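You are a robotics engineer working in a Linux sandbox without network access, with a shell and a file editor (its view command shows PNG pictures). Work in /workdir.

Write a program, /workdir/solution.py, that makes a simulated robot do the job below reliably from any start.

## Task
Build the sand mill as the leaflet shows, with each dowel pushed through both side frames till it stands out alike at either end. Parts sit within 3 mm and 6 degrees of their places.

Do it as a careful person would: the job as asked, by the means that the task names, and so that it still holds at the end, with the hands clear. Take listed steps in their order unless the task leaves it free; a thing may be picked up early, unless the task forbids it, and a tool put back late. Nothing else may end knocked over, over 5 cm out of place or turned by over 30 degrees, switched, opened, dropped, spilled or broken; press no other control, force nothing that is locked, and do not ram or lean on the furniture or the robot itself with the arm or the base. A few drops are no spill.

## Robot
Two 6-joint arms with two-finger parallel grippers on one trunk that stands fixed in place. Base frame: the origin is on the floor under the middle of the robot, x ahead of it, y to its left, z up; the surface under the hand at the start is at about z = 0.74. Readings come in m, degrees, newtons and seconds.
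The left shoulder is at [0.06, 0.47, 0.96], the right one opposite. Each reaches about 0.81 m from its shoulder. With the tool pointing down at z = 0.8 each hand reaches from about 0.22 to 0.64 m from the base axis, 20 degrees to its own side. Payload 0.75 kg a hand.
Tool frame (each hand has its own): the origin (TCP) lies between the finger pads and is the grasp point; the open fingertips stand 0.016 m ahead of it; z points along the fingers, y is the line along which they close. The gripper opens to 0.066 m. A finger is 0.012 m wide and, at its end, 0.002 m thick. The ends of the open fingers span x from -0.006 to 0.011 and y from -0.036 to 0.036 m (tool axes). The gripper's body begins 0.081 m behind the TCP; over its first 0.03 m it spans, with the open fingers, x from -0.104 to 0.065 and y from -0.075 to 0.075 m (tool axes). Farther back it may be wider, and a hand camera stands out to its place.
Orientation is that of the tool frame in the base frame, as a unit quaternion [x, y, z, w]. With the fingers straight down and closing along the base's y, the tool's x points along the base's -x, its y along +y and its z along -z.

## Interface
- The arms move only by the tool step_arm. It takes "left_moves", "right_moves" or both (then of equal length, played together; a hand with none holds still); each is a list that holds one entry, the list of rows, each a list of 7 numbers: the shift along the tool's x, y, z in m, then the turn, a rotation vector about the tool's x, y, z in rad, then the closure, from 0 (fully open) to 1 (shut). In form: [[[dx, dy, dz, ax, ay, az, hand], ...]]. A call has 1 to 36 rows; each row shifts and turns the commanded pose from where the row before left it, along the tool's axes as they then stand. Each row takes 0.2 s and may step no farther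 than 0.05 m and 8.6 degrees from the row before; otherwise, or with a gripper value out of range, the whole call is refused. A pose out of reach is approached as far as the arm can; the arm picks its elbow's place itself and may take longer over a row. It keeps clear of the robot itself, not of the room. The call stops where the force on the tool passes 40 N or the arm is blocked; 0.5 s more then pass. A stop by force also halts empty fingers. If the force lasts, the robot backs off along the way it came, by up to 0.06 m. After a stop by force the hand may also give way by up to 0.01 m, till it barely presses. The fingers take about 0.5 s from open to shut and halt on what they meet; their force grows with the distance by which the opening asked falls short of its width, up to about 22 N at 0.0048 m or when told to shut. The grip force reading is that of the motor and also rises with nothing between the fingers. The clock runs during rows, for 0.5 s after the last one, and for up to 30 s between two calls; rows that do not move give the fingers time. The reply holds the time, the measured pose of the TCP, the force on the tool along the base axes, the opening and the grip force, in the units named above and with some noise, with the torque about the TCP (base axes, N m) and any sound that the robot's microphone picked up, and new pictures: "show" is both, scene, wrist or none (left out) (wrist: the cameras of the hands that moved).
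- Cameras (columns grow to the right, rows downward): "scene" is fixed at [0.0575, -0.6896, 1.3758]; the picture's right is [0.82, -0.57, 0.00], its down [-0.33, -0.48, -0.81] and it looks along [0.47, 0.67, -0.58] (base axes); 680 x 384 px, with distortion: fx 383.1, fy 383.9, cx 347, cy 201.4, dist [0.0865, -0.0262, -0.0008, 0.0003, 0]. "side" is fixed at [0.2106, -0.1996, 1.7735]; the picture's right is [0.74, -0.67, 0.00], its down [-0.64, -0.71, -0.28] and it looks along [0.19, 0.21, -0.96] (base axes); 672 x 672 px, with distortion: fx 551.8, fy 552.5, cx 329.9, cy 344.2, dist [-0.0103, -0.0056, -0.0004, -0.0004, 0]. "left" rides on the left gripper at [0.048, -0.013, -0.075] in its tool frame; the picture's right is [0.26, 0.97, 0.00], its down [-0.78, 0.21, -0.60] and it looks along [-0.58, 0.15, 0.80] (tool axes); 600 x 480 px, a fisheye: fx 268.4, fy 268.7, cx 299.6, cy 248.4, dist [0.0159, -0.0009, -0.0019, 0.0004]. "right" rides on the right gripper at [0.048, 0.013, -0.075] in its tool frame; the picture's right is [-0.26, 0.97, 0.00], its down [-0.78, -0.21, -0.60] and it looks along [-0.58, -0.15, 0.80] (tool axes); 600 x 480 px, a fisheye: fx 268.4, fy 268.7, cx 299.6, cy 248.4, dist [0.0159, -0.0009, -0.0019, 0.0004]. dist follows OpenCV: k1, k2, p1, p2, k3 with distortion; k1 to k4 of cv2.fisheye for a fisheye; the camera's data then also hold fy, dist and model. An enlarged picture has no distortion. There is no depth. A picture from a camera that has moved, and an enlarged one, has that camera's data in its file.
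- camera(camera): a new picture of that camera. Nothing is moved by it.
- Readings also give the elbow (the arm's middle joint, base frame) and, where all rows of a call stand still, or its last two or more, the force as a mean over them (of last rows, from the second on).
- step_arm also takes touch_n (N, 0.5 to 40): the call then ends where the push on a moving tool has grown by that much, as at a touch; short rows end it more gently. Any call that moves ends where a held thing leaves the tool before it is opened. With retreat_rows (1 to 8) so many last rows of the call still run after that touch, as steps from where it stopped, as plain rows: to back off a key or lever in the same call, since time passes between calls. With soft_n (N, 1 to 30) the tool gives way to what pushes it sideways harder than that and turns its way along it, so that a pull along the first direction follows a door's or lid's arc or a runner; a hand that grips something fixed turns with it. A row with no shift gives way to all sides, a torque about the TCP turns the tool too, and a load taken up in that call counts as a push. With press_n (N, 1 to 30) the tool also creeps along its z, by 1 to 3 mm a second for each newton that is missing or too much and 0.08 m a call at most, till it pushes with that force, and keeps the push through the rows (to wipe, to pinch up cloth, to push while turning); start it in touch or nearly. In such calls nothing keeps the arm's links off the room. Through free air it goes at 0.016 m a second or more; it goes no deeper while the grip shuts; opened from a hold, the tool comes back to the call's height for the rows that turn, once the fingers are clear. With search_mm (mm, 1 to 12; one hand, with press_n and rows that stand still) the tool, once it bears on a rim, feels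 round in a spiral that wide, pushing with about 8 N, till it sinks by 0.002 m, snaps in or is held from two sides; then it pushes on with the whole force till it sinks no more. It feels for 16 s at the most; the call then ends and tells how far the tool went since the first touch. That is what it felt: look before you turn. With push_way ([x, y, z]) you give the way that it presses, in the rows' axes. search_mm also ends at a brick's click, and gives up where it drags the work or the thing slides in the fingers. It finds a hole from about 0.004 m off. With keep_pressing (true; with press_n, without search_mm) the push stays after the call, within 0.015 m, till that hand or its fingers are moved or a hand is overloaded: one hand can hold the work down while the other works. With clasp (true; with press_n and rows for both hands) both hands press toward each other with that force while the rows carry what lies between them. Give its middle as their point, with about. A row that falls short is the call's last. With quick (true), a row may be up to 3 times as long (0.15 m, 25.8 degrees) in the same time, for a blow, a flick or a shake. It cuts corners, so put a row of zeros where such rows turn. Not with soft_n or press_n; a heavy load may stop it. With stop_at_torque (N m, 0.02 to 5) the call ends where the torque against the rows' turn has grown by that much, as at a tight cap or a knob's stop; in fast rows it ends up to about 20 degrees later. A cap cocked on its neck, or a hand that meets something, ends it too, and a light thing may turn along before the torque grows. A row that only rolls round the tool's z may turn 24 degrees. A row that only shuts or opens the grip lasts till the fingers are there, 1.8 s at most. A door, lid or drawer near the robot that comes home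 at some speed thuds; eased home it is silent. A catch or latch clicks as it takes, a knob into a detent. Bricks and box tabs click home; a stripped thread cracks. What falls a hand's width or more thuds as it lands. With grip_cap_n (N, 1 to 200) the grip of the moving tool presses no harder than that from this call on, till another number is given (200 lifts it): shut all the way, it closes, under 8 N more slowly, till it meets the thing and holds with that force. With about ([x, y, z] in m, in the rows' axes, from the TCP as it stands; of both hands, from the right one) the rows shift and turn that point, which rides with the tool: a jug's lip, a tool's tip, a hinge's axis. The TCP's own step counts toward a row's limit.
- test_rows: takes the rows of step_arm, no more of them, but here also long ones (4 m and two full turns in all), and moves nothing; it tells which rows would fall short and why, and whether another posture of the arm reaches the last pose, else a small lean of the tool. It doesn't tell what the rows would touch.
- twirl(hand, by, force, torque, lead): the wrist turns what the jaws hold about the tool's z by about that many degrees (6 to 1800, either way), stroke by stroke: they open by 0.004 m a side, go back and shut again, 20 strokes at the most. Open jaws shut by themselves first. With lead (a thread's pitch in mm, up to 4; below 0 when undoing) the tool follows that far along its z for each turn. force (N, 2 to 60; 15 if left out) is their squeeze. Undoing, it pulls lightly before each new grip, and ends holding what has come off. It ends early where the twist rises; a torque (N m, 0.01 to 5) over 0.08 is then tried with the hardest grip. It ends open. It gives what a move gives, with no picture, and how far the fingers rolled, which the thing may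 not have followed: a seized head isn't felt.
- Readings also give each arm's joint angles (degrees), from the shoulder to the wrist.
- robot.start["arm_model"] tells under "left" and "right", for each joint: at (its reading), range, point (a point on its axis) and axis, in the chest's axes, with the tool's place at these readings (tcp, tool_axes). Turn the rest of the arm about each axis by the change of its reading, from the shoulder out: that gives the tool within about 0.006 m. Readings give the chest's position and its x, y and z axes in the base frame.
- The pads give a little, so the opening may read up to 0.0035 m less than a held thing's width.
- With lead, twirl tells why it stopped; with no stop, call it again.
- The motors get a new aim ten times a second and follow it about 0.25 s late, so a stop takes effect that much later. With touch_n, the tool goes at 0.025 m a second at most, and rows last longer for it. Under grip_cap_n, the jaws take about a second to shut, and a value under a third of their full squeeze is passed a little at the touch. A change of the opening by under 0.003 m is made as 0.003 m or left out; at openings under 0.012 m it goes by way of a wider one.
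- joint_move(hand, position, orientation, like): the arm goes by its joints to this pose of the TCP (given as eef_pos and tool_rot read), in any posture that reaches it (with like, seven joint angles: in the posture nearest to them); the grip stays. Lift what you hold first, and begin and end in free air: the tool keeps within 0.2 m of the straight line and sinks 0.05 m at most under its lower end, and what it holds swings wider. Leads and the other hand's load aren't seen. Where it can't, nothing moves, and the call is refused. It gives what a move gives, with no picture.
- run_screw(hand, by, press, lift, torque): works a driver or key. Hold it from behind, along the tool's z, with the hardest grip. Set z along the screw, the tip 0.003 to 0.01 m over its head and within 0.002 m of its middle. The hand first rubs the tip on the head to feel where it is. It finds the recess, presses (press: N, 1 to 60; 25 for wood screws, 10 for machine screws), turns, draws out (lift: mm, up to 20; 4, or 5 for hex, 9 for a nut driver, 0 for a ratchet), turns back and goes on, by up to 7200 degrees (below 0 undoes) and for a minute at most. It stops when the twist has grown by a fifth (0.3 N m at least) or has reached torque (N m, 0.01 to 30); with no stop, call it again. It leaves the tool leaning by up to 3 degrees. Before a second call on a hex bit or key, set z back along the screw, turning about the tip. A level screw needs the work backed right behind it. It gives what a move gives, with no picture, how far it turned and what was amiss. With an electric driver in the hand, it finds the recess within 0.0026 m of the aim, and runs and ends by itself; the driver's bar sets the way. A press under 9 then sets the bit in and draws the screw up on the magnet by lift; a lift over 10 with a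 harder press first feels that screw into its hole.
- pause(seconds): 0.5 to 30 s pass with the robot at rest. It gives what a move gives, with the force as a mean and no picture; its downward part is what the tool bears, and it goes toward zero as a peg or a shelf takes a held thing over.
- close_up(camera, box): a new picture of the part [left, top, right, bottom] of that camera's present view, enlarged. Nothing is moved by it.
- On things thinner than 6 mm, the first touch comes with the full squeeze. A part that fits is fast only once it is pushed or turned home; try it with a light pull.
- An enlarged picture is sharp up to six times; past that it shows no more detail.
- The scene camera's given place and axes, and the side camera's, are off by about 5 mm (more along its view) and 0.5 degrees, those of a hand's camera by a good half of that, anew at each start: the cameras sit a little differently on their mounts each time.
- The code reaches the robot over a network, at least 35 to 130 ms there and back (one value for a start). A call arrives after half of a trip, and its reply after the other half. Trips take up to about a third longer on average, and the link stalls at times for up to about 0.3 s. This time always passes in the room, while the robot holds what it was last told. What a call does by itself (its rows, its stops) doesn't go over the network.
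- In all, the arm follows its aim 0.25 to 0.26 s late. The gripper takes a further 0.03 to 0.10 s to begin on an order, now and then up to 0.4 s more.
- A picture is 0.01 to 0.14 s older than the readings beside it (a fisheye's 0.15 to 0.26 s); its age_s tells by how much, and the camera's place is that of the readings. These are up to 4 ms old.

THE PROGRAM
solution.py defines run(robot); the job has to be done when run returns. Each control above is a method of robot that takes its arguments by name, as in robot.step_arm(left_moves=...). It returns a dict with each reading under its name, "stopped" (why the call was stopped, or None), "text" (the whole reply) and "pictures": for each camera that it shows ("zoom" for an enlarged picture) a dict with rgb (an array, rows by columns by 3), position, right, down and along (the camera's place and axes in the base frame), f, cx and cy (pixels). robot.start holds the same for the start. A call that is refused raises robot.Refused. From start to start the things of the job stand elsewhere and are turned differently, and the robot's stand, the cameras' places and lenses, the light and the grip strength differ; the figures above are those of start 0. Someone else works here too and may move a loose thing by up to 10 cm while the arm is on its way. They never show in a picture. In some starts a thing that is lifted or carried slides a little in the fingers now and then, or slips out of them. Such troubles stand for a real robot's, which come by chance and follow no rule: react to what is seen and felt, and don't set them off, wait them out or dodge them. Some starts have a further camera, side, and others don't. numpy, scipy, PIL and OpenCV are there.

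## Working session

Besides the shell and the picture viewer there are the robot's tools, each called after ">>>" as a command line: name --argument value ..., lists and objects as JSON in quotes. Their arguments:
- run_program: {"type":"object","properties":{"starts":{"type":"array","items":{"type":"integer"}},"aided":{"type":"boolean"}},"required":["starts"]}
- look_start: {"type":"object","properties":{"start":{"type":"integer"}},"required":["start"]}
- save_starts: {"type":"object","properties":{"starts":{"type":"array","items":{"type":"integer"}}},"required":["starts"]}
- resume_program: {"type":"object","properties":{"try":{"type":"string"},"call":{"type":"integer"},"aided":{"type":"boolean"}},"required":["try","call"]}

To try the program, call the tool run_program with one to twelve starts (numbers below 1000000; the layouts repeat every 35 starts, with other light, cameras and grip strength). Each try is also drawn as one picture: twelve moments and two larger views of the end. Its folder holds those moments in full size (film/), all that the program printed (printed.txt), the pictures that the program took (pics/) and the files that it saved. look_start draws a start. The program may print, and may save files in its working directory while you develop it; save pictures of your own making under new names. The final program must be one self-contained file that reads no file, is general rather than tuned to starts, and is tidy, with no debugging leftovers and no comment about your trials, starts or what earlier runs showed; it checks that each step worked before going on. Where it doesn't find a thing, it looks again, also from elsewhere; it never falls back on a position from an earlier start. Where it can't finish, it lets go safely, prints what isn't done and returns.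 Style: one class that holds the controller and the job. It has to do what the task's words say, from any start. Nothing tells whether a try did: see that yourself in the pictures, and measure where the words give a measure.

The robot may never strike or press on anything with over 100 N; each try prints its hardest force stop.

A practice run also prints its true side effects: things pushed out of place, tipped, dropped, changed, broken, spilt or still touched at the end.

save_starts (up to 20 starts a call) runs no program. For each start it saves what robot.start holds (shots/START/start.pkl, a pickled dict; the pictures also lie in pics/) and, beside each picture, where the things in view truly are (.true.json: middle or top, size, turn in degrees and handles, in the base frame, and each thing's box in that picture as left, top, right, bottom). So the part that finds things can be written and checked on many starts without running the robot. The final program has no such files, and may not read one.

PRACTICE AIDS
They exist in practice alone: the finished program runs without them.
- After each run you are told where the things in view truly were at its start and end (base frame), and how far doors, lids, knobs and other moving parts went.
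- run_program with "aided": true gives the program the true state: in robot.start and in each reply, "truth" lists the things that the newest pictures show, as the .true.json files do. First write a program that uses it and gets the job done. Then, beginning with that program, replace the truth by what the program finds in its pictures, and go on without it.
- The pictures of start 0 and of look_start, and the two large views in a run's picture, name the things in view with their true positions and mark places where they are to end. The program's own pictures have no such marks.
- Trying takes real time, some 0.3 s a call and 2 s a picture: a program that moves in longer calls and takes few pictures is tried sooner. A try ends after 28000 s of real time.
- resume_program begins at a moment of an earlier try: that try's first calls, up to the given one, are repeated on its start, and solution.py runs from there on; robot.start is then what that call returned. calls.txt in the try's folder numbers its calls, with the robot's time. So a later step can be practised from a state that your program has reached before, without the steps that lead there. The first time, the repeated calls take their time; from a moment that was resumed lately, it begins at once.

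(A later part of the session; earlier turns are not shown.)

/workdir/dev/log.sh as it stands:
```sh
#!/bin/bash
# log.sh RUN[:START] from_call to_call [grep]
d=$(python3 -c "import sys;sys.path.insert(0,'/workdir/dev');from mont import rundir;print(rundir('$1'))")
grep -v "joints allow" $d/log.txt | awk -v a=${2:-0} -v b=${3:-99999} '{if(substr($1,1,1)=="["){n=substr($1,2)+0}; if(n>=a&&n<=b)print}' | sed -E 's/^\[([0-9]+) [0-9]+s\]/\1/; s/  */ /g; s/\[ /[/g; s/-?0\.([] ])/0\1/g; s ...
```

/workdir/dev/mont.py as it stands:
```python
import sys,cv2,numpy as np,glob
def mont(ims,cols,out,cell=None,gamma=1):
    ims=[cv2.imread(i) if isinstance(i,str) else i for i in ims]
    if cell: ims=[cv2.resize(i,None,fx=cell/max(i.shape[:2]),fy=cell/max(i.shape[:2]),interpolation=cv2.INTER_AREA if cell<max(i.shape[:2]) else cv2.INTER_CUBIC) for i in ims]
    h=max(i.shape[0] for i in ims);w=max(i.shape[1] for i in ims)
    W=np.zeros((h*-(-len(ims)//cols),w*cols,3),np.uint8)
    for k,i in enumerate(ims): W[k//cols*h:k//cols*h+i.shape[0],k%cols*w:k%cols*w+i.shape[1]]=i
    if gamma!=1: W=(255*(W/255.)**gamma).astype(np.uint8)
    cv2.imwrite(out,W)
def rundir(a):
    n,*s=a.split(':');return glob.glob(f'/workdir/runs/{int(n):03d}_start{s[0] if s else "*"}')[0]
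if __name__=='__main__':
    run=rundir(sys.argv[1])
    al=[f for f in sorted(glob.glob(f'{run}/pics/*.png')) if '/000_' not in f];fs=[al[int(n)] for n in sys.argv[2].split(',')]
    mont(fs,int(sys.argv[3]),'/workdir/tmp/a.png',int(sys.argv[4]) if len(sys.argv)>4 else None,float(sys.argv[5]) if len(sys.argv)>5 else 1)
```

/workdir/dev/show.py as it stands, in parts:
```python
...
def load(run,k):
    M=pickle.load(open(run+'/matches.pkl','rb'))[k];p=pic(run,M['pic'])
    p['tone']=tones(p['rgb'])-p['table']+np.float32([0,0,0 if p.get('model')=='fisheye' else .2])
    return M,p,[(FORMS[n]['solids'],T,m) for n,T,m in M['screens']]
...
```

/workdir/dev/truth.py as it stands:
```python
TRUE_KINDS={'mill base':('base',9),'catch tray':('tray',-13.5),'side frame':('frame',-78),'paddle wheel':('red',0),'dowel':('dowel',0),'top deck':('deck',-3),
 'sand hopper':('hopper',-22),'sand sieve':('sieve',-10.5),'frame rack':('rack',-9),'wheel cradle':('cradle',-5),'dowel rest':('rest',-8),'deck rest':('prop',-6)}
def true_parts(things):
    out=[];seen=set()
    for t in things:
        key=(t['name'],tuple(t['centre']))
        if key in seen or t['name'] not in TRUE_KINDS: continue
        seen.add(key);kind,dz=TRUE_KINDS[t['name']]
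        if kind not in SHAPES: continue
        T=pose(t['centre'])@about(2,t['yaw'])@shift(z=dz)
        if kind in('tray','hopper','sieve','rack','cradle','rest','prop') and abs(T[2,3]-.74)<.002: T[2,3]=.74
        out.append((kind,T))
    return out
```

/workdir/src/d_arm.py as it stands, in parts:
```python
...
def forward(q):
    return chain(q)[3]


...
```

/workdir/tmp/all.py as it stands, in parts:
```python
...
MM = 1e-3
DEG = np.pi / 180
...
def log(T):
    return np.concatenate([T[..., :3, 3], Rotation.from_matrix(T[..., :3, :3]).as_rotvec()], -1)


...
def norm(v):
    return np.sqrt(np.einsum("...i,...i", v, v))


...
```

```bash
cd /workdir && W=150 dev/log.sh 041:58 589 620 | grep -vE ' (base|frame .): ' | grep -v ' m[0-9]' | head -40; cat src/d_arm.py | sed -n 95,186p; sed -n 585,596p runs/041_start58/calls.txt | cut -c1-420
```

```text
589 centred 1.05 [0.1 0 0.2] [0.16 1.12 -0.26]
590 feed r0.0 [1.7 -68.3 0.3 -0.1 -0.1 -0.5] [-2.7, 1.3, 1.1] [3.6, 4.1, -0.4]
590 creep right [0.57 -0.39 3.98]
591 feed r0.0 [0.6 -68. -1.5 -0.3 -0.1 -0.5] [-0.2, 2.4, -1.9] [3.7, 4.2, 1.7]
593 FED 0 end 20.0 [0.2 -68.1 -0.8 0.8 0.2] [5. -0.1 0.1] [-0.2 1.1] [369.5 -1. 164.9]
593 creep right [-0.71 -0.88 1.21]
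594 feed r0.0 [0.6 -67.8 -1.7 0.7 0.1 0.1] [2.3, -0.3, -1.5] [3.3, 3.8, 0.4]
596 FED 0 end 20.1 [0.3 -67.9 -0.9 1. 0.3] [5.1 0.1 0.1] [-0.1 1. ] [369.6 -1. 164.9]
604 centred 0.8 [0.3 -0.2 0 ] [0.19 0.79 -0.19]
605 feed r0.0 [1. -67.5 0.6 0 -0.4 -0.1] [-2.4, 1.9, 1.4] [3.0, 4.9, 0.7]
605 creep right [-0.11 0.61 -0.97]
606 feed r0.0 [0.2 -66.1 -0.4 0 -0.2 0 ] [-2.0, 2.4, 0.3] [1.7, 1.5, -1.0]
608 FED 1 end 20.1 [0.2 -67.6 0.1 -0.2 0.2] [-1.3 -1.8 -0.2] [-0.2 0.9] [369.6 -0.9 164.8]
613 centred 0.65 [0.1 -0.1 0 ] [0.29 -0.34 0.58]
614 feed r1.2 [3.9 -67.3 -0.1 -0.6 -0.3 -0.5] [-1.6, 3.0, 1.0] [-3.7, -5.0, -1.7]
616 FED 2 end 20.1 [2.2 -67.6 -0.3 0 3.1] [-4.1 -0.3 -0.6] [-1.1 0 ] [369.4 -1.2 164.9]
616 creep right [-0.97 -0.45 -3.2 ]

def finger_shape(sign):
    depths = (0, 20, 49, 66, 88)
    return shape([], [np.vstack([block(*finger_section(d), 16 - d, 16 - d) for d in ends]) * [1, sign, 1]
                      for ends in zip(depths, depths[1:])])


def palm_shape(sign):
    return shape([], [block(-20, 20, -75, 75, -100, -73), block(47, 66, -10 - 13 * sign, 10 - 13 * sign, -95, -75),
                      block(-104, -55, -21, 21, -133, -90), block(-55, 0, -15, 15, -135, -105),
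                      block(-30, 30, -32, 32, -220, -100)])


FINGER_BALLS = finger_balls()
FINGERS = {sign: finger_shape(sign) for sign in (1, -1)}
PALMS = {hand: palm_shape(SIDE[hand]) for hand in HANDS}
LINK = shape([], [block(-30, 45, -35, 35, -20, 300)])
FURNITURE = shape([], [block(100, 1100, -900, 900, 700, 740), block(-200, 172, -620, 620, 770, 835),
                       block(-40, 140, 380, 560, 835, 1000), block(-40, 140, -560, -380, 835, 1000)])
SITE = shape([], [block(-132, 132, -86, 86, -18, 170)])
UNKNOWN = shape([], [block(200, 1100, -900, 900, 500, 740)])


def hand_balls(hand, opening):
    """Balls (x, y, z, radius; tool axes, metres) that fill the gripper, opened that many millimetres."""
    finger = FINGER_BALLS + [0, opening / 2, 0, 0]
    palm = [(x, y, -87, 16) for x in (-7, 7) for y in np.linspace(-62, 62, 7)]
    palm += [(x, y, z, 14) for x in (-91, -68) for y in (-9, 9) for z in (-103, -120)]
    palm += [(56, -13 * SIDE[hand], -85, 16), (33, 0, -88, 9), (-40, 0, -122, 17)]
    palm += [(0, 0, z, 36) for z in (-128, -165, -200)]
    return np.vstack([finger, finger * [1, -1, 1, 1], palm]) * MM


def box_gaps(points, boxes):
    """The distance of each point from the nearest of the boxes (negative inside)."""
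    poses, sizes = boxes
    flat = points.reshape(-1, 3).astype(np.float32)
    low, high = flat.min(0), flat.max(0)
    reach = (np.abs(poses[:, :3, :3]) @ sizes[:, :3, None])[..., 0] + 0.08
    near = ((poses[:, :3, 3] + reach > low) & (poses[:, :3, 3] - reach < high)).all(1)
    gaps = np.full(len(flat), 0.08, np.float32)
    for back, (a, b, c, radius) in zip(inv(poses[near]).astype(np.float32), sizes[near].astype(np.float32)):
        x, y, z = np.abs(back[:3, :3] @ flat.T + back[:3, 3:])
        x, y, z = x - (a - radius), y - (b - radius), z - c
        side = np.hypot(np.maximum(x, 0), np.maximum(y, 0)) + np.minimum(np.maximum(x, y), 0) - radius
        np.minimum(gaps, np.hypot(np.maximum(side, 0), np.maximum(z, 0)) + np.minimum(np.maximum(side, z), 0), gaps)
    return gaps.reshape(points.shape[:-1])


def boxes_of(shapes):
    return np.concatenate([T @ form["boxes"] for form, T in shapes]), np.concatenate([form["sizes"] for form, _ in shapes])


def joined(*boxes):
    return tuple(map(np.concatenate, zip(*boxes)))


def hand_shapes(hand, tool, opening):
    return [*((FINGERS[s], tool @ shift(y=s * opening / 2)) for s in (1, -1)), (PALMS[hand], tool)]


def pace(path, speed=1.0):
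    """The running length of a path of postures, in rows at that share of the full speed."""
    T = forward(path)
    steps = np.maximum(norm(np.diff(T[:, :3, 3], axis=0)) / 0.036, np.abs(np.diff(path, axis=0)).max(1) / (8 * DEG))
    steps = np.maximum(steps, norm(log(inv(T[:-1]) @ T[1:])[:, 3:]) / (7 * DEG))
    return np.r_[0, np.cumsum(steps)] / speed


def resample(path, lengths, at):
    return np.stack([np.interp(at, lengths, joint) for joint in path.T], -1)


def between(a, b, count):
    return a + np.linspace(0, 1, count)[:, None] * (b - a)


def straight(A, B, count):
    """Poses along the straight line from A to B."""
    share = np.linspace(0, 1, count)[:, None]
    turn = Rotation.from_rotvec(share * log(inv(A) @ B)[3:]).as_matrix()
    return pose(A[:3, 3] + share * (B - A)[:3, 3], A[:3, :3] @ turn)


def pointing(azimuth, tilt, roll):
    """The tool leaning from straight down toward an azimuth; at roll 0 its camera is on the upper side."""
    return about(2, azimuth) @ about(1, -np.asarray(tilt)) @ about(0, 180) @ about(2, roll)


def backing(tool, line):
    """The vector along that line which leads back from the tool."""
    return line * -np.sign(tool[..., :3, 2] @ line)[..., None]
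585 782.0 s step_arm
586 783.2 s step_arm
587 784.4 s step_arm
588 785.6 s step_arm
589 786.8 s step_arm
590 787.9 s step_arm
591 789.1 s step_arm
592 789.2 s camera
593 789.5 s camera
594 790.8 s step_arm
595 790.8 s camera
596 791.1 s camera
```

```bash
cd /workdir && export OMP_NUM_THREADS=1 OPENBLAS_NUM_THREADS=1 && sed -n 1,94p src/d_arm.py && cat > tmp/v1.py <<'E'
import sys
exec(open('/workdir/dev/lib.py').read())
np.set_printoptions(precision=2,suppress=True,linewidth=200)
d,a,b,h=sys.argv[1],int(sys.argv[2]),int(sys.argv[3]),sys.argv[4]
S=pickle.load(open(f'/workdir/runs/{d}/servo.pkl','rb'))
for s in S:
    if a<=s['n']<=b and s['hand'][0]==h:
        print(s['n'],s['by'],len(s['aims']),'p0',forward(s['q0'])[:3,3]/MM,'dp',(forward(s['q1'])-forward(s['q0']))[:3,3]/MM,'dq',(s['q1']-s['q0'])/DEG,'cmd-q1',(s['aims'][-1]-s['q1'])/DEG)
print(s['q1']/DEG)
E
python3 tmp/v1.py 041_start58 548 640 r
```

```text
# ---------------------------------------------------------------- the arms

HANDS = ("left", "right")
OTHER = {"left": "right", "right": "left"}
SIDE = {"left": 1, "right": -1}
JOINT_SIGNS = {"left": np.array([-1, 1, 1, -1, 1, -1]), "right": np.ones(6)}
# The range that is used: inside the stops, and clear of a straight elbow and a straight wrist.
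JOINT_LOW = np.array([-100, -99, 22, -170, 15, -170]) * DEG
JOINT_HIGH = np.array([100, 66, 170, 170, 121, 170]) * DEG
UPPER_ARM, FOREARM, HAND = np.array([0.05955, 0, 0.3]), 0.3, 0.1997
FULL_OPENING = 66
PARKED = {hand: np.array([15 * SIDE[hand], -45, 115, 0, 75, 0]) * DEG for hand in HANDS}
COMPLIANCE = np.array([0.2, 0.165, 0.143, 0.5, 0.5, 0.5]) * DEG


def chain(q):
    """Each joint's axes, the elbow, the wrist and the tool's pose, all seen from the shoulder."""
    turns = [spin(2, q[..., 0])]
    for joint, axis in enumerate((1, 1, 2, 1, 2), 1):
        turns.append(turns[-1] @ spin(axis, q[..., joint]))
    elbow = turns[1] @ UPPER_ARM
    wrist = elbow + FOREARM * turns[2][..., 2]
    return turns, elbow, wrist, pose(wrist + HAND * turns[5][..., 2], turns[5])


def forward(q):
    return chain(q)[3]


def jacobian(q):
    """How the tool moves, in its own axes, with each joint."""
    turns, elbow, wrist, T = chain(q)
    axes = np.array([turn[:, axis] for turn, axis in zip(turns, (2, 1, 1, 2, 1, 2))])
    levers = T[:3, 3] - np.array([0 * elbow, 0 * elbow, elbow, wrist, wrist, wrist])
    return np.c_[np.cross(axes, levers) @ T[:3, :3], axes @ T[:3, :3]].T


def backward(T):
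    """The posture for a pose of the tool; not a number where the arm is too short."""
    wrist = T[..., :3, 3] - HAND * T[..., :3, 2]
    upper, kink = norm(UPPER_ARM), np.arctan2(UPPER_ARM[0], UPPER_ARM[2])
    cosine = (norm(wrist) ** 2 - upper ** 2 - FOREARM ** 2) / (2 * upper * FOREARM)
    bend = np.arccos(np.where(np.abs(cosine) < 1, cosine, np.nan))
    waist = np.arctan2(wrist[..., 1], wrist[..., 0])
    shoulder = (np.arctan2(norm(wrist[..., :2]), wrist[..., 2]) - kink
                - np.arctan2(FOREARM * np.sin(bend), upper + FOREARM * np.cos(bend)))
    M = spin(1, -shoulder - bend - kink) @ spin(2, -waist) @ T[..., :3, :3]
    return np.stack([waist, shoulder, bend + kink, np.arctan2(M[..., 1, 2], M[..., 0, 2]),
                     np.arccos(np.clip(M[..., 2, 2], -1, 1)), np.arctan2(M[..., 2, 1], -M[..., 2, 0])], -1)


def wrist_reach(q):
    """How far the wrist is ahead of the waist's axis; right over it, the waist's angle would be undefined."""
    return UPPER_ARM[0] * np.cos(q[..., 1]) + UPPER_ARM[2] * np.sin(q[..., 1]) + FOREARM * np.sin(q[..., 1] + q[..., 2])


def strain(q):
    """A cost that grows toward the ends of the joints' range; infinite beyond them."""
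    room = np.minimum(q - JOINT_LOW, JOINT_HIGH - q) / (np.array([20, 12, 25, 25, 20, 25]) * DEG)
    room[..., 0] = np.minimum(room[..., 0], (wrist_reach(q) - 0.07) / 0.04)
    room = np.nan_to_num(room, nan=-1)
    return np.where(room.min(-1) < 0, np.inf, (np.maximum(1 - room, 0) ** 2).sum(-1))


def aims_for(q, way):
    """The poses to ask for, so that the soft joints, which sag and stick, come to these postures going that way."""
    turns, elbow, wrist, T = chain(q)
    weights = ((elbow / 2, 7.8, 2), ((elbow + wrist) / 2, 6.9, 4), (0.55 * wrist + 0.45 * T[..., :3, 3], 7.8, 6))
    torque = np.zeros(q.shape)
    for joint, (axis, pivot) in enumerate(((1, 0), (1, elbow), (2, wrist), (1, wrist)), 1):
        for place, weight, joints in weights:
            if joint < joints:
                torque[..., joint] -= weight * np.cross(turns[joint][..., axis], place - pivot)[..., 2]
    friction = (np.abs(torque) * [0, 0.118, 0.11, 0, 0, 0] + [0.16, -0.02, 0, 0.1, 0.17, 0.12]) * DEG
    return forward(q - torque * COMPLIANCE + way * friction)


def finger_section(depth):
    """Across a finger, that many millimetres behind its tip: x from and to, y from and to."""
    half, middle = np.interp(depth, (0, 66, 74), (5.5, 27.5, 19)), np.interp(depth, (0, 66), (3.5, 0.5))
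    return middle - half, middle + half, 0.1 * min(depth, 66), np.interp(depth, (0, 49, 66), (2, 23.6, 25.5))


def finger_balls():
    balls = []
    for depth in (1.5, 5, 10, 16, 24, 34, 46, 60, 76):
        x0, x1, y0, y1 = finger_section(depth)
        radius = (y1 - y0) / 2
        count = 1 + int(np.ceil((x1 - x0 - 2 * radius) / (radius + 4)))
        balls += [(x, y0 + radius, 16 - depth, radius) for x in np.linspace(x0 + radius, x1 - radius, count)]
    return np.array(balls)

548 line 7 p0 [333.64 471.71 -51.51] dp [ -0.38   0.01 -15.35] dq [ 0.07  1.93 -0.77 -0.1   0.3   0.58] cmd-q1 [ 0.13 -0.82 -0.41 -0.19 -0.34  0.27]
549 line 5 p0 [333.26 471.72 -66.86] dp [-0.48 -0.65 -9.22] dq [ 0.03 -0.23  2.2  -0.1  -2.1   0.35] cmd-q1 [-0.02 -2.31 -0.5  -0.11 -0.01  0.04]
550 send 2 p0 [332.77 471.07 -76.08] dp [ 0.32  0.78 -0.39] dq [-0.01 -0.11  0.29  0.09 -0.52 -0.06] cmd-q1 [ 0.01 -1.28 -0.77 -0.11  0.5   0.06]
552 line 3 p0 [333.09 471.86 -76.47] dp [ 0.25 -0.54  0.61] dq [ 0.01 -0.68  1.2  -0.19 -1.01 -0.13] cmd-q1 [ 0.14 -2.03 -1.09 -0.21  0.55 -0.25]
553 line 5 p0 [333.34 471.31 -75.86] dp [ 0.72  1.19 -0.05] dq [ 0.01  0.59 -1.11 -0.02  0.63 -0.12] cmd-q1 [ 0.11 -0.69 -0.73 -0.19  0.25 -0.13]
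554 line 3 p0 [334.06 472.5  -75.91] dp [-0.19 -0.85  1.73] dq [ 0.    0.01 -0.35 -0.1   0.62 -0.  ] cmd-q1 [ 0.08 -2.63  0.37 -0.08 -0.37 -0.  ]
555 set_opening 1 p0 [333.87 471.66 -74.18] dp [-0.48  0.34 -0.04] dq [-0.   -0.05  0.09  0.18 -0.09 -0.01] cmd-q1 [ 0.   -1.34 -0.58 -0.2   0.07  0.01]
581 line 5 p0 [333.93 472.11 -73.3 ] dp [-0.1  -0.51 -4.04] dq [-0.02 -0.17  1.1  -0.02 -1.04  0.02] cmd-q1 [ 0.03 -2.78  0.08 -0.03 -0.28 -0.02]
582 line 3 p0 [333.83 471.61 -77.34] dp [-0.2   0.02  0.42] dq [ 0.02 -0.06  0.03 -0.01  0.02  0.06] cmd-q1 [ 0.05 -2.72  0.05  0.   -0.29 -0.11]
583 line 3 p0 [333.63 471.63 -76.92] dp [-0.19  0.71  1.61] dq [ 0.01 -0.21  0.09  0.14 -0.16 -0.27] cmd-q1 [-0.   -2.51 -0.04 -0.13 -0.13  0.07]
584 line 3 p0 [333.44 472.34 -75.3 ] dp [-0.76 -1.26 -0.47] dq [ 0.01 -0.47  0.99 -0.06 -0.53 -0.03] cmd-q1 [-0.03 -2.04 -1.05 -0.18  0.69  0.34]
585 line 3 p0 [332.69 471.08 -75.78] dp [ 1.39  0.45 -0.12] dq [-0.07  0.41 -0.75 -0.05  0.36  0.22] cmd-q1 [ 0.02 -0.52 -1.03 -0.1   0.37  0.11]
586 line 3 p0 [334.08 471.53 -75.9 ] dp [0.51 1.5  4.41] dq [ 0.03 -0.41 -0.04  0.02 -0.24  0.08] cmd-q1 [ 0.13 -2.04 -0.99 -0.06  0.61 -0.09]
587 line 3 p0 [334.59 473.03 -71.49] dp [-0.36 -0.5  -4.87] dq [ 0.01  0.8  -0.61 -0.03  0.57 -0.27] cmd-q1 [ 0.05 -0.91 -0.38 -0.06  0.04  0.07]
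588 line 3 p0 [334.22 472.53 -76.36] dp [0.27 0.29 0.18] dq [-0.01 -0.01 -0.01  0.02 -0.1  -0.01] cmd-q1 [ 0.04 -2.83  0.38 -0.04 -0.2   0.32]
589 line 3 p0 [334.5  472.81 -76.18] dp [-1.24 -1.96  1.94] dq [-0.   -0.74  1.02 -0.02 -0.21  0.01] cmd-q1 [ 0.06 -2.09 -0.64 -0.04  0.16  0.31]
601 line 7 p0 [333.37 469.45 -79.3 ] dp [-1.07  2.95  6.93] dq [ 0.22  1.22 -3.67  0.12  3.2   0.08] cmd-q1 [ 0.06 -0.22 -0.89 -0.13  0.01  0.16]
602 line 3 p0 [332.31 472.4  -72.38] dp [ 3.1   0.61 -1.66] dq [-0.23  0.72 -1.05  0.02  0.23 -0.11] cmd-q1 [-0.03 -0.93  0.26 -0.27 -0.55  0.24]
603 line 5 p0 [335.4  473.02 -74.03] dp [-1.55 -0.73  1.7 ] dq [ 0.12 -0.58  0.79 -0.1  -0.22  0.12] cmd-q1 [ 0.17 -2.28  0.09 -0.17 -0.33  0.17]
604 line 3 p0 [333.86 472.29 -72.33] dp [-0.41 -0.92 -2.02] dq [-0.01  0.28 -0.16 -0.01  0.36 -0.01] cmd-q1 [ 0.05 -0.66  0.24 -0.14 -0.68  0.13]
613 line 3 p0 [333.76 471.45 -73.35] dp [-0.17  0.67 -0.38] dq [-0.01 -0.12  0.3   0.18 -0.42 -0.  ] cmd-q1 [-0.   -2.55  0.37 -0.06 -0.58  0.14]
621 line 5 p0 [334.1  471.6  -70.28] dp [-2.42  2.01 -3.29] dq [ 0.28 -0.22  1.05  0.08 -1.15  0.26] cmd-q1 [-0.08 -2.81  0.73 -0.11 -0.86 -0.2 ]
622 line 3 p0 [331.68 473.61 -73.57] dp [ 1.1  -0.66 -0.23] dq [-0.14 -0.04  0.13  0.03 -0.16 -0.06] cmd-q1 [-0.24 -2.76  0.59 -0.23 -0.7  -0.29]
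623 line 3 p0 [332.78 472.96 -73.81] dp [ 0.1  -0.02  0.35] dq [ 0.01 -0.04  0.02 -0.04 -0.01  0.  ] cmd-q1 [-0.23 -2.72  0.57 -0.19 -0.68 -0.3 ]
624 line 3 p0 [332.87 472.94 -73.45] dp [0.   0.   0.18] dq [ 0.   -0.02 -0.   -0.    0.01 -0.  ] cmd-q1 [-0.24 -2.7   0.57 -0.18 -0.69 -0.3 ]
625 line 3 p0 [332.87 472.94 -73.27] dp [ 0.87 -0.34 -0.33] dq [-0.1  -0.05  0.16  0.02 -0.22 -0.1 ] cmd-q1 [-0.14 -2.66  0.42 -0.21 -0.47 -0.2 ]
640 line 3 p0 [334.32 472.19 -76.82] dp [-3.12 -0.17  1.14] dq [ 0.25 -0.44  0.6  -0.01  0.04 -0.09] cmd-q1 [ 0.03 -2.41 -0.27 -0.24 -0.31 -0.11]
[-15.34 -45.32 115.59   0.36  74.85  -0.29]
```

```bash
cd /workdir && cat src/h_site.py src/g_plan.py
```

```text
    # ------------------------------------------------------------ the building site

    def at_hand(self, wheel, hand):
        """Whether that hand can pick the wheel up by its discs, as it has to be held in the mill."""
        value = {hand: np.where(np.arange(len(HOLDS[wheel]["cost"])) == 0, 0, np.inf)}
        return self.best_grasp(wheel, value, [hand])[0] < 5

    def push_plan(self, site, hole, hands, boxes):
        """The best way to push a dowel into that hole with the base at that pose, while the other hand braces:
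        the cost, the pushing hand, the way that it pushes, and the room that both hands need."""
        braces, openings, extra = BRACES["pin" in hole]
        best = (np.inf, None, None, [])
        for hand, turn in product(hands, about(2, [0, 180])):
            way = (site @ turn)[:3, 1]
            tools = site @ shift(HOLES[hole][0], 0, HOLES[hole][1]) @ turn @ about(1, range(0, 360, 15)) @ PUSHING
            costs = self.efforts(hand, tools, 10, 0, boxes, 0.1 * way)
            cost, tool = np.sort(costs)[:2].mean(), tools[costs.argmin()]
            if cost < best[0]:
                room = [shape for back in (0, 0.035, 0.07, 0.1) for shape in hand_shapes(hand, pose(-back * way) @ tool, 24)]
                tools = site @ turn @ shift(y=5) @ braces
                costs = self.efforts(OTHER[hand], tools, openings - SLACK, extra, joined(boxes, boxes_of(room)), 0 * Z)
                room += hand_shapes(OTHER[hand], tools[costs.argmin()], openings[costs.argmin()])
                best = min(best, (cost + np.sort(costs)[:2].mean() / 2, hand, way, room), key=lambda plan: plan[0])
        return best

    def site_cost(self, site, holder, boxes, limit):
        """How hard the dowels are to put in with the base at that pose, and the room that the hands need for it."""
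        total, room = 0, []
        for hole, (x, z) in HOLES.items():
            cost, _, _, shapes = self.push_plan(site, hole, [OTHER[holder]] if "axle" in hole else HANDS, boxes)
            if "axle" in hole:
                tools = site @ shift(x, 0, z) @ symmetries("red") @ HOLDS["red"]["tool"][0]
                cost += np.sort(self.efforts(holder, tools, 38, 0, boxes, 0.1 * Z))[:2].mean()
            total, room = total + cost, room + shapes
            if total > limit:
                break
        return total, room

    def choose_site(self):
        """The pose for the base at which both hands can work well, with the least to be moved out of the way."""
        x, y, turn = np.meshgrid(np.arange(280, 481, 15), np.arange(-180, 181, 15), np.arange(0, 360, 15))
        sites = np.concatenate([self.place("base") @ about(2, [0, 180]),
                                shift(x.ravel(), y.ravel(), TABLE_TOP / MM + 18) @ about(2, turn.ravel())])
        fixed = self.things(["base", *self.standing()])
        rim = apply(sites, np.array([(x, y, -12) for x in range(-100, 101, 25) for y in (-55, 0, 55)]) * MM)
        gap = box_gaps(rim, boxes_of(fixed)).min(1)
        extra = 3 + 3 * np.maximum(1 - gap / 0.06, 0) ** 2
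        extra[:2] -= 3
        extra[2:][((gap < 0.015) | ~within(self.table, rim, 0.005).all(1))[2:]] = np.inf
        for name in self.standing():
            extra += 1.5 * (box_gaps(rim, boxes_of([(SHAPES[name], self.place(name))])).min(1) < 0.04)
        sites, extra = sites[np.isfinite(extra)], extra[np.isfinite(extra)]

        def ease(hand, hole, tools):
            tools = (sites @ shift(HOLES[hole][0], 0, HOLES[hole][1]))[:, None] @ tools
            return (strain(self.joints(hand, tools)) + 0.6 * (1 + tools[..., 2, 2])).min(1)

        ends = (about(2, [[0], [180]]) @ about(1, range(-45, 46, 15)) @ PUSHING).reshape(-1, 4, 4)
        tops = (about(2, [[0], [180]]) @ about(1, range(-20, 21, 20)) @ HOLDS["red"]["tool"][0]).reshape(-1, 4, 4)
        extra = np.array([extra + sum(2 * (not self.at_hand(wheel, holder)) for wheel in WHEELS) for holder in HANDS])
        bounds = extra + [sum(ease(holder, hole, tops) + ease(OTHER[holder], hole, ends) for hole in ("low axle", "high axle"))
                          for holder in HANDS]
        best, tried = (np.inf, None, None, None), 0
        for h, k in zip(*np.unravel_index(np.argsort(bounds, None), bounds.shape)):
            if bounds[h, k] + 0.7 > best[0] or (tried > 300 and best[0] < bounds[h, k] + 8):
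                break
            mill = [(SHAPES["base"], sites[k]), *((SHAPES["frame"], sites[k] @ shift(y=y)) for y in (-25, 25))]
            poses, sizes = boxes_of([(SHAPES[self.kind[name]], self.place(name)) for name in self.kind
                                     if name not in ("base", *self.standing(), *NAMES["frame"])] + [(FURNITURE, np.eye(4))])
            boxes = joined((poses, sizes + 8 * MM * (sizes > 0)), boxes_of(mill))
            cost, room = self.site_cost(sites[k], HANDS[h], boxes, best[0] - extra[h, k])
            tried += 1
            if cost + extra[h, k] < best[0]:
                best = (cost + extra[h, k], sites[k], HANDS[h], room)
        say('SITE',round(best[0],1),best[1] is not None and mmdeg(best[1])[[0,1,5]],best[2],'tried',tried,'of',np.isfinite(bounds).sum())
        if best[1] is None:
            raise Setback("there is no room to build the mill")
        _, self.site, self.holder, room = best
        self.reserved = [*room, (SITE, self.site)]
        self.orient_base(self.site)

    def clear_site(self):
        """Moves the parts aside that stand where the mill or the hands will be."""
        for name in self.standing():
            if box_gaps(apply(self.place(name), SHAPES[name]["points"]), boxes_of(self.reserved)).min() < 0.01:
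                self.put_aside(name, self.holder if name in WHEELS else None)

    def place_base(self):
        for _ in range(4):
            if self.parent["base"] is None:
                self.choose_site()
                self.clear_site()
                if np.allclose(self.site, self.place("base"), atol=0.01):
                    return
                self.review()
                self.clear_site()
            x, y, turn = np.array(np.meshgrid((0, -8, 8), (0, -8, 8), (0, -5, 5))).reshape(3, -1)
            self.move("base", self.site @ shift(x, y) @ about(2, turn), 0.3 * (np.abs(x) + np.abs(y) + np.abs(turn)))
        raise Setback("the base doesn't come to a good place")

    # ------------------------------------------------------------ finding room

    def things(self, but=(), held_by=None):
        """The shapes of all that stands on the table, and of what that hand holds."""
        return [(SHAPES[kind], self.place(name)) for name, kind in self.kind.items()
                if name not in but and (self.parent[name] not in HANDS or self.parent[name] == held_by)]

    def obstacles(self, hand=None, but=(), more=()):
        """Boxes around the furniture and the things, and, for a hand, around the other arm and its load.
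        Before the table has been looked over, all is taken to be filled up to a height."""
        shapes = [(FURNITURE, np.eye(4)), *more, *self.things(but, OTHER.get(hand))]
        if hand:
            shapes += [(UNKNOWN, shift(z=self.unknown)), *self.arm_shapes(OTHER[hand])]
        return boxes_of(shapes)

    def gaps(self, hand, q, boxes, opening=None):
        """For each posture, how near the arm comes to the boxes: as it is now, or empty and opened so far."""
        balls, load = hand_balls(hand, self.opening[hand] if opening is None else opening), self.held(hand)
        if load and opening is None:
            points = apply(self.local[load], SHAPES[self.kind[load]]["points"])
            balls = np.vstack([balls, np.c_[points, np.zeros(len(points))]])
        _, elbow, wrist, T = chain(q + self.offsets[hand])
        forearm = elbow[..., None, :] + np.linspace(0, 0.85, 6)[:, None] * (wrist - elbow)[..., None, :]
        points = apply(self.place(hand + " stand"), np.concatenate([apply(T, balls[:, :3]), forearm], -2))
        return (box_gaps(points, boxes) - np.r_[balls[:, 3], [0.04] * 6]).min(-1)

    def load_risk(self, hand, q):
        """What it would cost if a load slipped in these postures: from high up, by the table's edge, or onto the mill."""
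        name = self.held(hand)
        if name is None:
            return np.zeros(q.shape[:-1])
        points = apply(self.tool(hand, q) @ self.local[name], SHAPES[self.kind[name]]["points"].mean(0))
        edge = (points[..., :2] @ self.table[:, :2].T + self.table[:, 2]).max(-1)
        risk = 4 * np.clip(1 + edge / 0.1, 0, 2) ** 2 + np.maximum(points[..., 2] - TABLE_TOP, 0) * (20 if name in WHEELS else 8)
        if self.fitted:
            beside = (np.abs(apply(inv(self.place("base")), points)[..., :2]) - [0.1, 0.055]).max(-1)
            risk += 3 * np.clip(1 - beside / 0.05, 0, 1)
        return risk

    def waypoints(self, hand, ends, count):
        """Postures that a way between two might lead by: near either one, or somewhere between them."""
        tools = self.tool(hand, ends)
        up, back = np.array([(25, 0), (50, 0), (90, 0), (150, 0), (0, 50), (50, 70)]).T[..., None]
        near = (shift(z=up) @ tools @ shift(z=-back)).reshape(-1, 4, 4)
        share = np.clip(self.dice.uniform(-0.4, 1.4, (2, count, 1)), 0, 1)
        mixed = ends[0] + share[0] * (ends[1] - ends[0])
        mixed += self.dice.normal(0, 1, (count, 6)) * self.dice.uniform(0, 1, (count, 1)) * [20, 10, 15, 15, 15, 30] * DEG
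        places = tools[0, :3, 3] + share[1] * (tools[1] - tools[0])[:3, 3] + self.dice.normal(0, 0.06, (count, 3)) * [1, 1, 0]
        places[:, 2] += self.dice.uniform(0, 0.25, count)
        turned = pose(places, self.tool(hand, mixed)[:, :3, :3])
        mixed[:, 1] -= self.dice.uniform(5, 50, count) * DEG
        nodes = np.vstack([self.joints(hand, np.concatenate([near, turned])), mixed[:count // 2], PARKED[hand]])
        return nodes[np.isfinite(strain(nodes))]

    def route(self, hand, goal, rounds=3):
        """Postures to go by, so that the arm keeps its distance all the way; None if none are found.
        Close to either end it may be as near to things as it is there."""
        boxes, ends = self.obstacles(hand), np.array([self.q[hand], goal])
        tools, room = self.tool(hand, ends), self.gaps(hand, ends, boxes)

        def clear(q):
            apart = norm((self.tool(hand, q)[:, None] - tools)[..., :3, :] @ [0.05, 0.05, 0.05, 1])
            return ((self.gaps(hand, q, boxes) > (room - 2 * MM + slope * apart).min(1).clip(max=clearance))
                    & (self.load_risk(hand, q) < self.load_risk(hand, ends).max() + daring)
                    & (wrist_reach(q) > min(wrist_reach(ends).min(), 0.07) - 0.01))

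        for count, slope, clearance, daring in ((70, 0.15, CLEARANCE, 4), (140, 0.08, 18 * MM, 5), (220, 0.03, 14 * MM, 30))[:rounds]:
            nodes = self.waypoints(hand, ends, count)
            nodes = np.vstack([ends, nodes[clear(nodes)]])
            lengths, middles = (np.abs(nodes - nodes[:, None]) * [3, 3, 2, 1, 1, 1]).max(-1) + 0.5, (nodes + nodes[:, None]) / 2
            risk, centres = self.load_risk(hand, middles), forward(middles)[..., :3, 3]
            costs = lengths * (1 + risk + (risk.diagonal() + risk.diagonal()[:, None]) / 2)
            places = centres.diagonal().T
            samples, checked = np.float32([centres, (centres + places) / 2, (centres + places[:, None]) / 2]), set()
            for _ in range(count):
                distances, before = dijkstra(costs, indices=1, return_predecessors=True)
                if np.isinf(distances[0]):
                    break
                stops = [0]
                while stops[-1] != 1:
                    stops.append(before[stops[-1]])
                legs = {*zip(stops, stops[1:])}
                for a, b in legs - checked:
                    path = between(nodes[a], nodes[b], int(lengths[a, b] * 12))
                    blocked = path[~clear(path)]
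                    if len(blocked):
                        # Other legs that lead past the same place are likely to be blocked too.
                        near = norm(samples - np.float32(forward(blocked[len(blocked) // 2])[:3, 3])).min(0)
                        costs *= 1 + 0.5 * np.exp(-(near / 0.05) ** 2)
                        costs[a, b] = costs[b, a] = np.inf
                    else:
                        checked.add((a, b))
                if legs <= checked:
                    return nodes[stops[1:]]
        return None

    def efforts(self, hand, tools, widths, extra, boxes, away):
        """The cost of working at each tool pose: with open fingers from behind, and laden along `away`."""
        backs = tools @ shift(z=-np.array([0, 20, 60]).reshape((3,) + (1,) * (tools.ndim - 2)))
        q = self.joints(hand, np.concatenate([backs, (pose(backing(tools, away)) @ tools)[None]]))
        cost = strain(q).mean(0) + extra + 0.6 * (1 + tools[..., 2, 2])
        cost[~(np.abs(q - q[0]).max((0, -1)) < 40 * DEG) | (backs[2, ..., 2, 3] < TABLE_TOP + 0.02)] = np.inf
        cost[cost > np.sort(cost, None)[:1500][-1]] = np.inf
        widths = np.broadcast_to(widths, cost.shape)
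        for width in np.unique(widths[np.isfinite(cost)]):
            some = np.isfinite(cost) & (widths == width)
            gap = self.gaps(hand, q[:, some], boxes, min(width + SLACK, FULL_OPENING)).min(0)
            cost[some] += np.where(gap > -2 * MM, 2 * np.maximum(1 - gap / (6 * MM), 0) ** 2 + 8 * (gap < 0.5 * MM), np.inf)
        return cost

    def worth(self, name, targets, away, hands=HANDS, extra=0):
        """For each hand and hold, the cost of putting the part at the best of these targets."""
        kind = self.kind[name]
        holds, boxes = HOLDS[kind], self.obstacles(but=[name])
        tools = targets[:, None, None] @ symmetries(kind)[:, None] @ holds["tool"]
        extra = np.reshape(extra, (-1, 1, 1)) + holds["cost"]
        return {hand: self.efforts(hand, tools, holds["width"], extra + (0 if hand in hands else np.inf), boxes, away)
                .min((0, 1)) for hand in HANDS}

    def passes(self, kind, giver, tool, width, value):
        """The cost of each hold (symmetry by hold) for the hand that takes over from one at that tool pose."""
        holds, boxes = HOLDS[kind], boxes_of(hand_shapes(giver, tool, width + SLACK))
        tools = symmetries(kind, 15)[:, None] @ holds["tool"]
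        cost = np.zeros(tools.shape[:2]) + value + holds["cost"] / 2
        for j in np.flatnonzero(np.isfinite(value)):
            balls = hand_balls(OTHER[giver], min(holds["width"][j] + SLACK, FULL_OPENING))
            gap = (box_gaps(apply(tools[:, j], balls[:, :3]), boxes) - balls[:, 3]).min(-1)
            cost[:, j] += np.where(gap > 12 * MM, 4 + 2 * np.maximum(1 - gap / 0.05, 0), np.inf)
        return cost

    def with_passes(self, kind, value, rounds):
        """The worth of each hold if the part may be passed from hand to hand first."""
        holds = HOLDS[kind]
        for _ in range(rounds):
            value = {hand: np.minimum(value[hand], holds["cost"] + [self.passes(kind, hand, tool, width, value[OTHER[hand]]).min()
                                                                    for tool, width in zip(holds["tool"], holds["width"])])
                     for hand in HANDS}
        return value

    def best_grasp(self, name, value, hands):
        """The cost, the hand, the hold and the tool's pose (in the part's axes), and how far that is askew."""
        kind = self.kind[name]
        holds, boxes = HOLDS[kind], self.obstacles()
        best = (np.inf, None, None, None, None)
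        for skew in range(0, 37, 6):
            if best[0] < skew / 3 + min((value[hand].min() for hand in hands), default=0):
                break
            reaches = holds["width"] / 2 * np.sin(skew * DEG) < 16.5 - holds["pad"][:, 2] / MM
            penalty = np.where(reaches, skew / 3, np.inf)
            askew = pose(holds["pad"]) @ about(0, sorted({skew, -skew}))[:, None] @ pose(-holds["pad"])
            grasps = (symmetries(kind)[:, None] @ holds["tool"])[:, None] @ askew
            for hand in hands:
                cost = self.efforts(hand, self.place(name) @ grasps, holds["width"], value[hand] + penalty, boxes, LIFT * Z)
                i, k, j = np.unravel_index(cost.argmin(), cost.shape)
                if cost[i, k, j] < best[0]:
                    best = (cost[i, k, j], hand, j, grasps[i, k, j], askew[k, j])
        return best
```

```bash
cd /workdir && export OMP_NUM_THREADS=1 OPENBLAS_NUM_THREADS=1 && cat > tmp/v2.py <<'E'
import sys,glob
exec(open('/workdir/dev/lib.py').read())
np.set_printoptions(precision=2,suppress=True,linewidth=200)
R=[];C=[]
for f in glob.glob('/workdir/runs/04[01]_*/servo.pkl'):
    S=pickle.load(open(f,'rb'))
    for s in S:
        dp=(forward(s['q1'])-forward(s['q0']))[:3,3]/MM
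        if s['by']=='set_opening' and s['load'] in (None,'red','yellow'):
            C.append([s['q0'][2]/DEG,norm(dp),*np.abs(s['q1']-s['q0'])/DEG, norm(forward(s['q0'])[:2,3])])
C=np.array(C)
for a,b in((20,30),(30,40),(40,50),(50,60),(60,75),(75,90),(90,120),(120,170)):
    c=C[(C[:,0]>=a)&(C[:,0]<b)]
    if len(c): print(a,b,len(c),'dp pct50,90,99',np.percentile(c[:,1],[50,90,99]),'dq90',np.percentile(c[:,2:8],90,axis=0))
# holder posture at centring
import re
for d in sorted(glob.glob('/workdir/runs/04[01]_*')):
    if not os.path.exists(d+'/servo.pkl'): continue
    S=pickle.load(open(d+'/servo.pkl','rb'));L=open(d+'/log.txt').read()
    out=[]
    for m in re.finditer(r'\[(\d+) \d+s\]\s+ENTERED',L):
        n=int(m.group(1));w=[s for s in S if s['n']<=n and s['n']>n-45 and s['load'] in('red','yellow')];p=[s for s in S if s['n']<=n and s['load'] and 'dowel' in s['load']]
        if w: out.append(f"{n}:{w[-1]['load'][0]} h{w[-1]['q1'][2]/DEG:.0f}/{w[-1]['q1'][4]/DEG:.0f} p{p[-1]['q1'][2]/DEG:.0f}/{p[-1]['q1'][4]/DEG:.0f}")
    print(d[-11:],*out,sep=' | ')
E
python3 tmp/v2.py
```

```text
30 40 22 dp pct50,90,99 [1.17 5.62 7.19] dq90 [0.07 0.33 1.11 0.21 0.97 0.28]
40 50 97 dp pct50,90,99 [0.75 2.3  3.98] dq90 [0.08 0.11 0.48 0.21 0.4  0.25]
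50 60 240 dp pct50,90,99 [0.67 2.12 4.15] dq90 [0.05 0.09 0.37 0.21 0.36 0.24]
60 75 255 dp pct50,90,99 [0.55 1.42 3.81] dq90 [0.04 0.06 0.21 0.24 0.3  0.33]
75 90 196 dp pct50,90,99 [0.41 1.22 3.06] dq90 [0.04 0.06 0.14 0.22 0.21 0.3 ]
90 120 403 dp pct50,90,99 [0.44 1.07 2.26] dq90 [0.27 0.06 0.09 0.33 0.21 0.42]
120 170 113 dp pct50,90,99 [0.54 1.35 3.09] dq90 [0.13 0.08 0.11 0.39 0.24 0.5 ]Traceback (most recent call last):
  File "/workdir/tmp/v2.py", line 18, in <module>
    if not os.path.exists(d+'/servo.pkl'): continue
           ^^
NameError: name 'os' is not defined. Did you mean: 's'? Or did you forget to import 'os'?
```

```bash
cd /workdir && export OMP_NUM_THREADS=1 OPENBLAS_NUM_THREADS=1 && sed -i '1s/.*/import sys,glob,os/' tmp/v2.py && python3 tmp/v2.py | tail -12; for s in 54 56 57; do echo == $s; W=120 dev/log.sh 041:$s 1 2200 'SETBACK|FED|ENTERED|regripped|pulled| axle | pin ' | awk '/ pin /{exit} {print}' | awk '{if($2=="FED"){printf "%s:%s/%s ",$1,$3,$7} else if($2=="axle"){printf "\n%s ",$0} else printf "<%s %s> ",$2,$4}'; echo; done
```

```text
040_start47 | 321:y h80/68 p81/57
040_start48 | 369:y h64/71 p92/41
040_start49 | 398:y h64/63 p72/51
040_start50 | 399:y h82/64 p111/52
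040_start51 | 337:y h74/66 p99/51 | 360:y h74/66 p98/52 | 547:r h79/66 p110/50
040_start52 | 419:y h88/60 p91/40
041_start53 | 355:y h40/81 p115/48
041_start54 | 284:y h66/73 p98/56 | 530:r h72/73 p110/55
041_start55 | 293:y h56/76 p76/56 | 593:r h63/77 p90/57 | 1158:r h59/78 p101/56
041_start56 | 327:y h91/59 p109/36 | 559:r h79/68 p86/52
041_start57 | 571:y h56/77 p123/48 | 801:r h65/77 p133/45
041_start58 | 376:y h55/75 p106/59 | 579:r h45/82 p96/60 | 1074:r h44/82 p101/57 | 1668:r h42/83 p99/59
== 54

182 axle dowel 1 low axle yellow <ENTERED 71.74> 290:0/-67.5 294:0/-65.3 297:0/-65.1 312:1/-60.8 317:0/-53.6 322:0/-45.1 327:0/-39.4 332:0/-33.3 337:0/-26.3 341:0/-24.4 344:0/-23.8 <regripped 40.0> 352:1/-24. 360:2/-23. <regripped 39.9> 369:3/-22.1 387:0/-19.4 
423 axle dowel 2 high axle red <ENTERED 72.07> 538:0/-65.2 542:0/-60.5 547:0/-52.9 552:0/-45.2 557:0/-40.3 560:0/-39.4 <regripped 39.6> 568:1/-42.2 582:2/-37.2 587:0/-32.1 590:0/-30.3 593:0/-28.7 596:0/-27.6 <regripped 39.80> 604:1/-30.7 614:2/-28.1 <regripped 39.80> 625:3/-26. 628:0/-24.3 <regripped 39.9> 639:1/-22.3 643:0/-19.4 646:0/-16.9 
== 56

179 axle dowel 1 low axle yellow <ENTERED 71.37> 333:0/-69.6 337:0/-66.5 340:0/-66.1 349:1/-66.3 358:2/-66. 377:3/-60.4 382:0/-51.1 385:0/-50.4 <regripped 40.0> 396:1/-40.6 401:0/-31.9 406:0/-21.2 422:0/-18.7 
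453 axle dowel 2 high axle red <ENTERED 71.70> 567:0/-65.1 570:0/-64.8 580:1/-55.7 584:0/-51.4 588:0/-48.3 591:0/-47.3 <regripped 40.0> 600:1/-49.4 620:2/-36.6 625:0/-24.6 628:0/-22.3 632:0/-20.9 636:0/-16. 
== 57

232 axle dowel 4 low axle yellow <SETBACK arm> 
284 axle dowel 4 low axle yellow <SETBACK arm> 
443 axle dowel 4 low axle yellow <ENTERED 71.02> 583:0/-61.7 588:0/-54.4 592:0/-50.1 597:0/-44.5 602:0/-36.7 606:0/-33.2 609:0/-32.3 <regripped 40.0> 623:1/-27.5 626:0/-27. <regripped 39.69> 640:1/-28.3 655:2/-19.7 
699 axle dowel 3 high axle red <ENTERED 72.06> 811:0/-61.4 816:0/-52.3 821:0/-44.4 826:0/-37.8 831:0/-31.8 836:0/-25. 841:0/-22.1 845:0/-20.8 849:0/-17.9 
```

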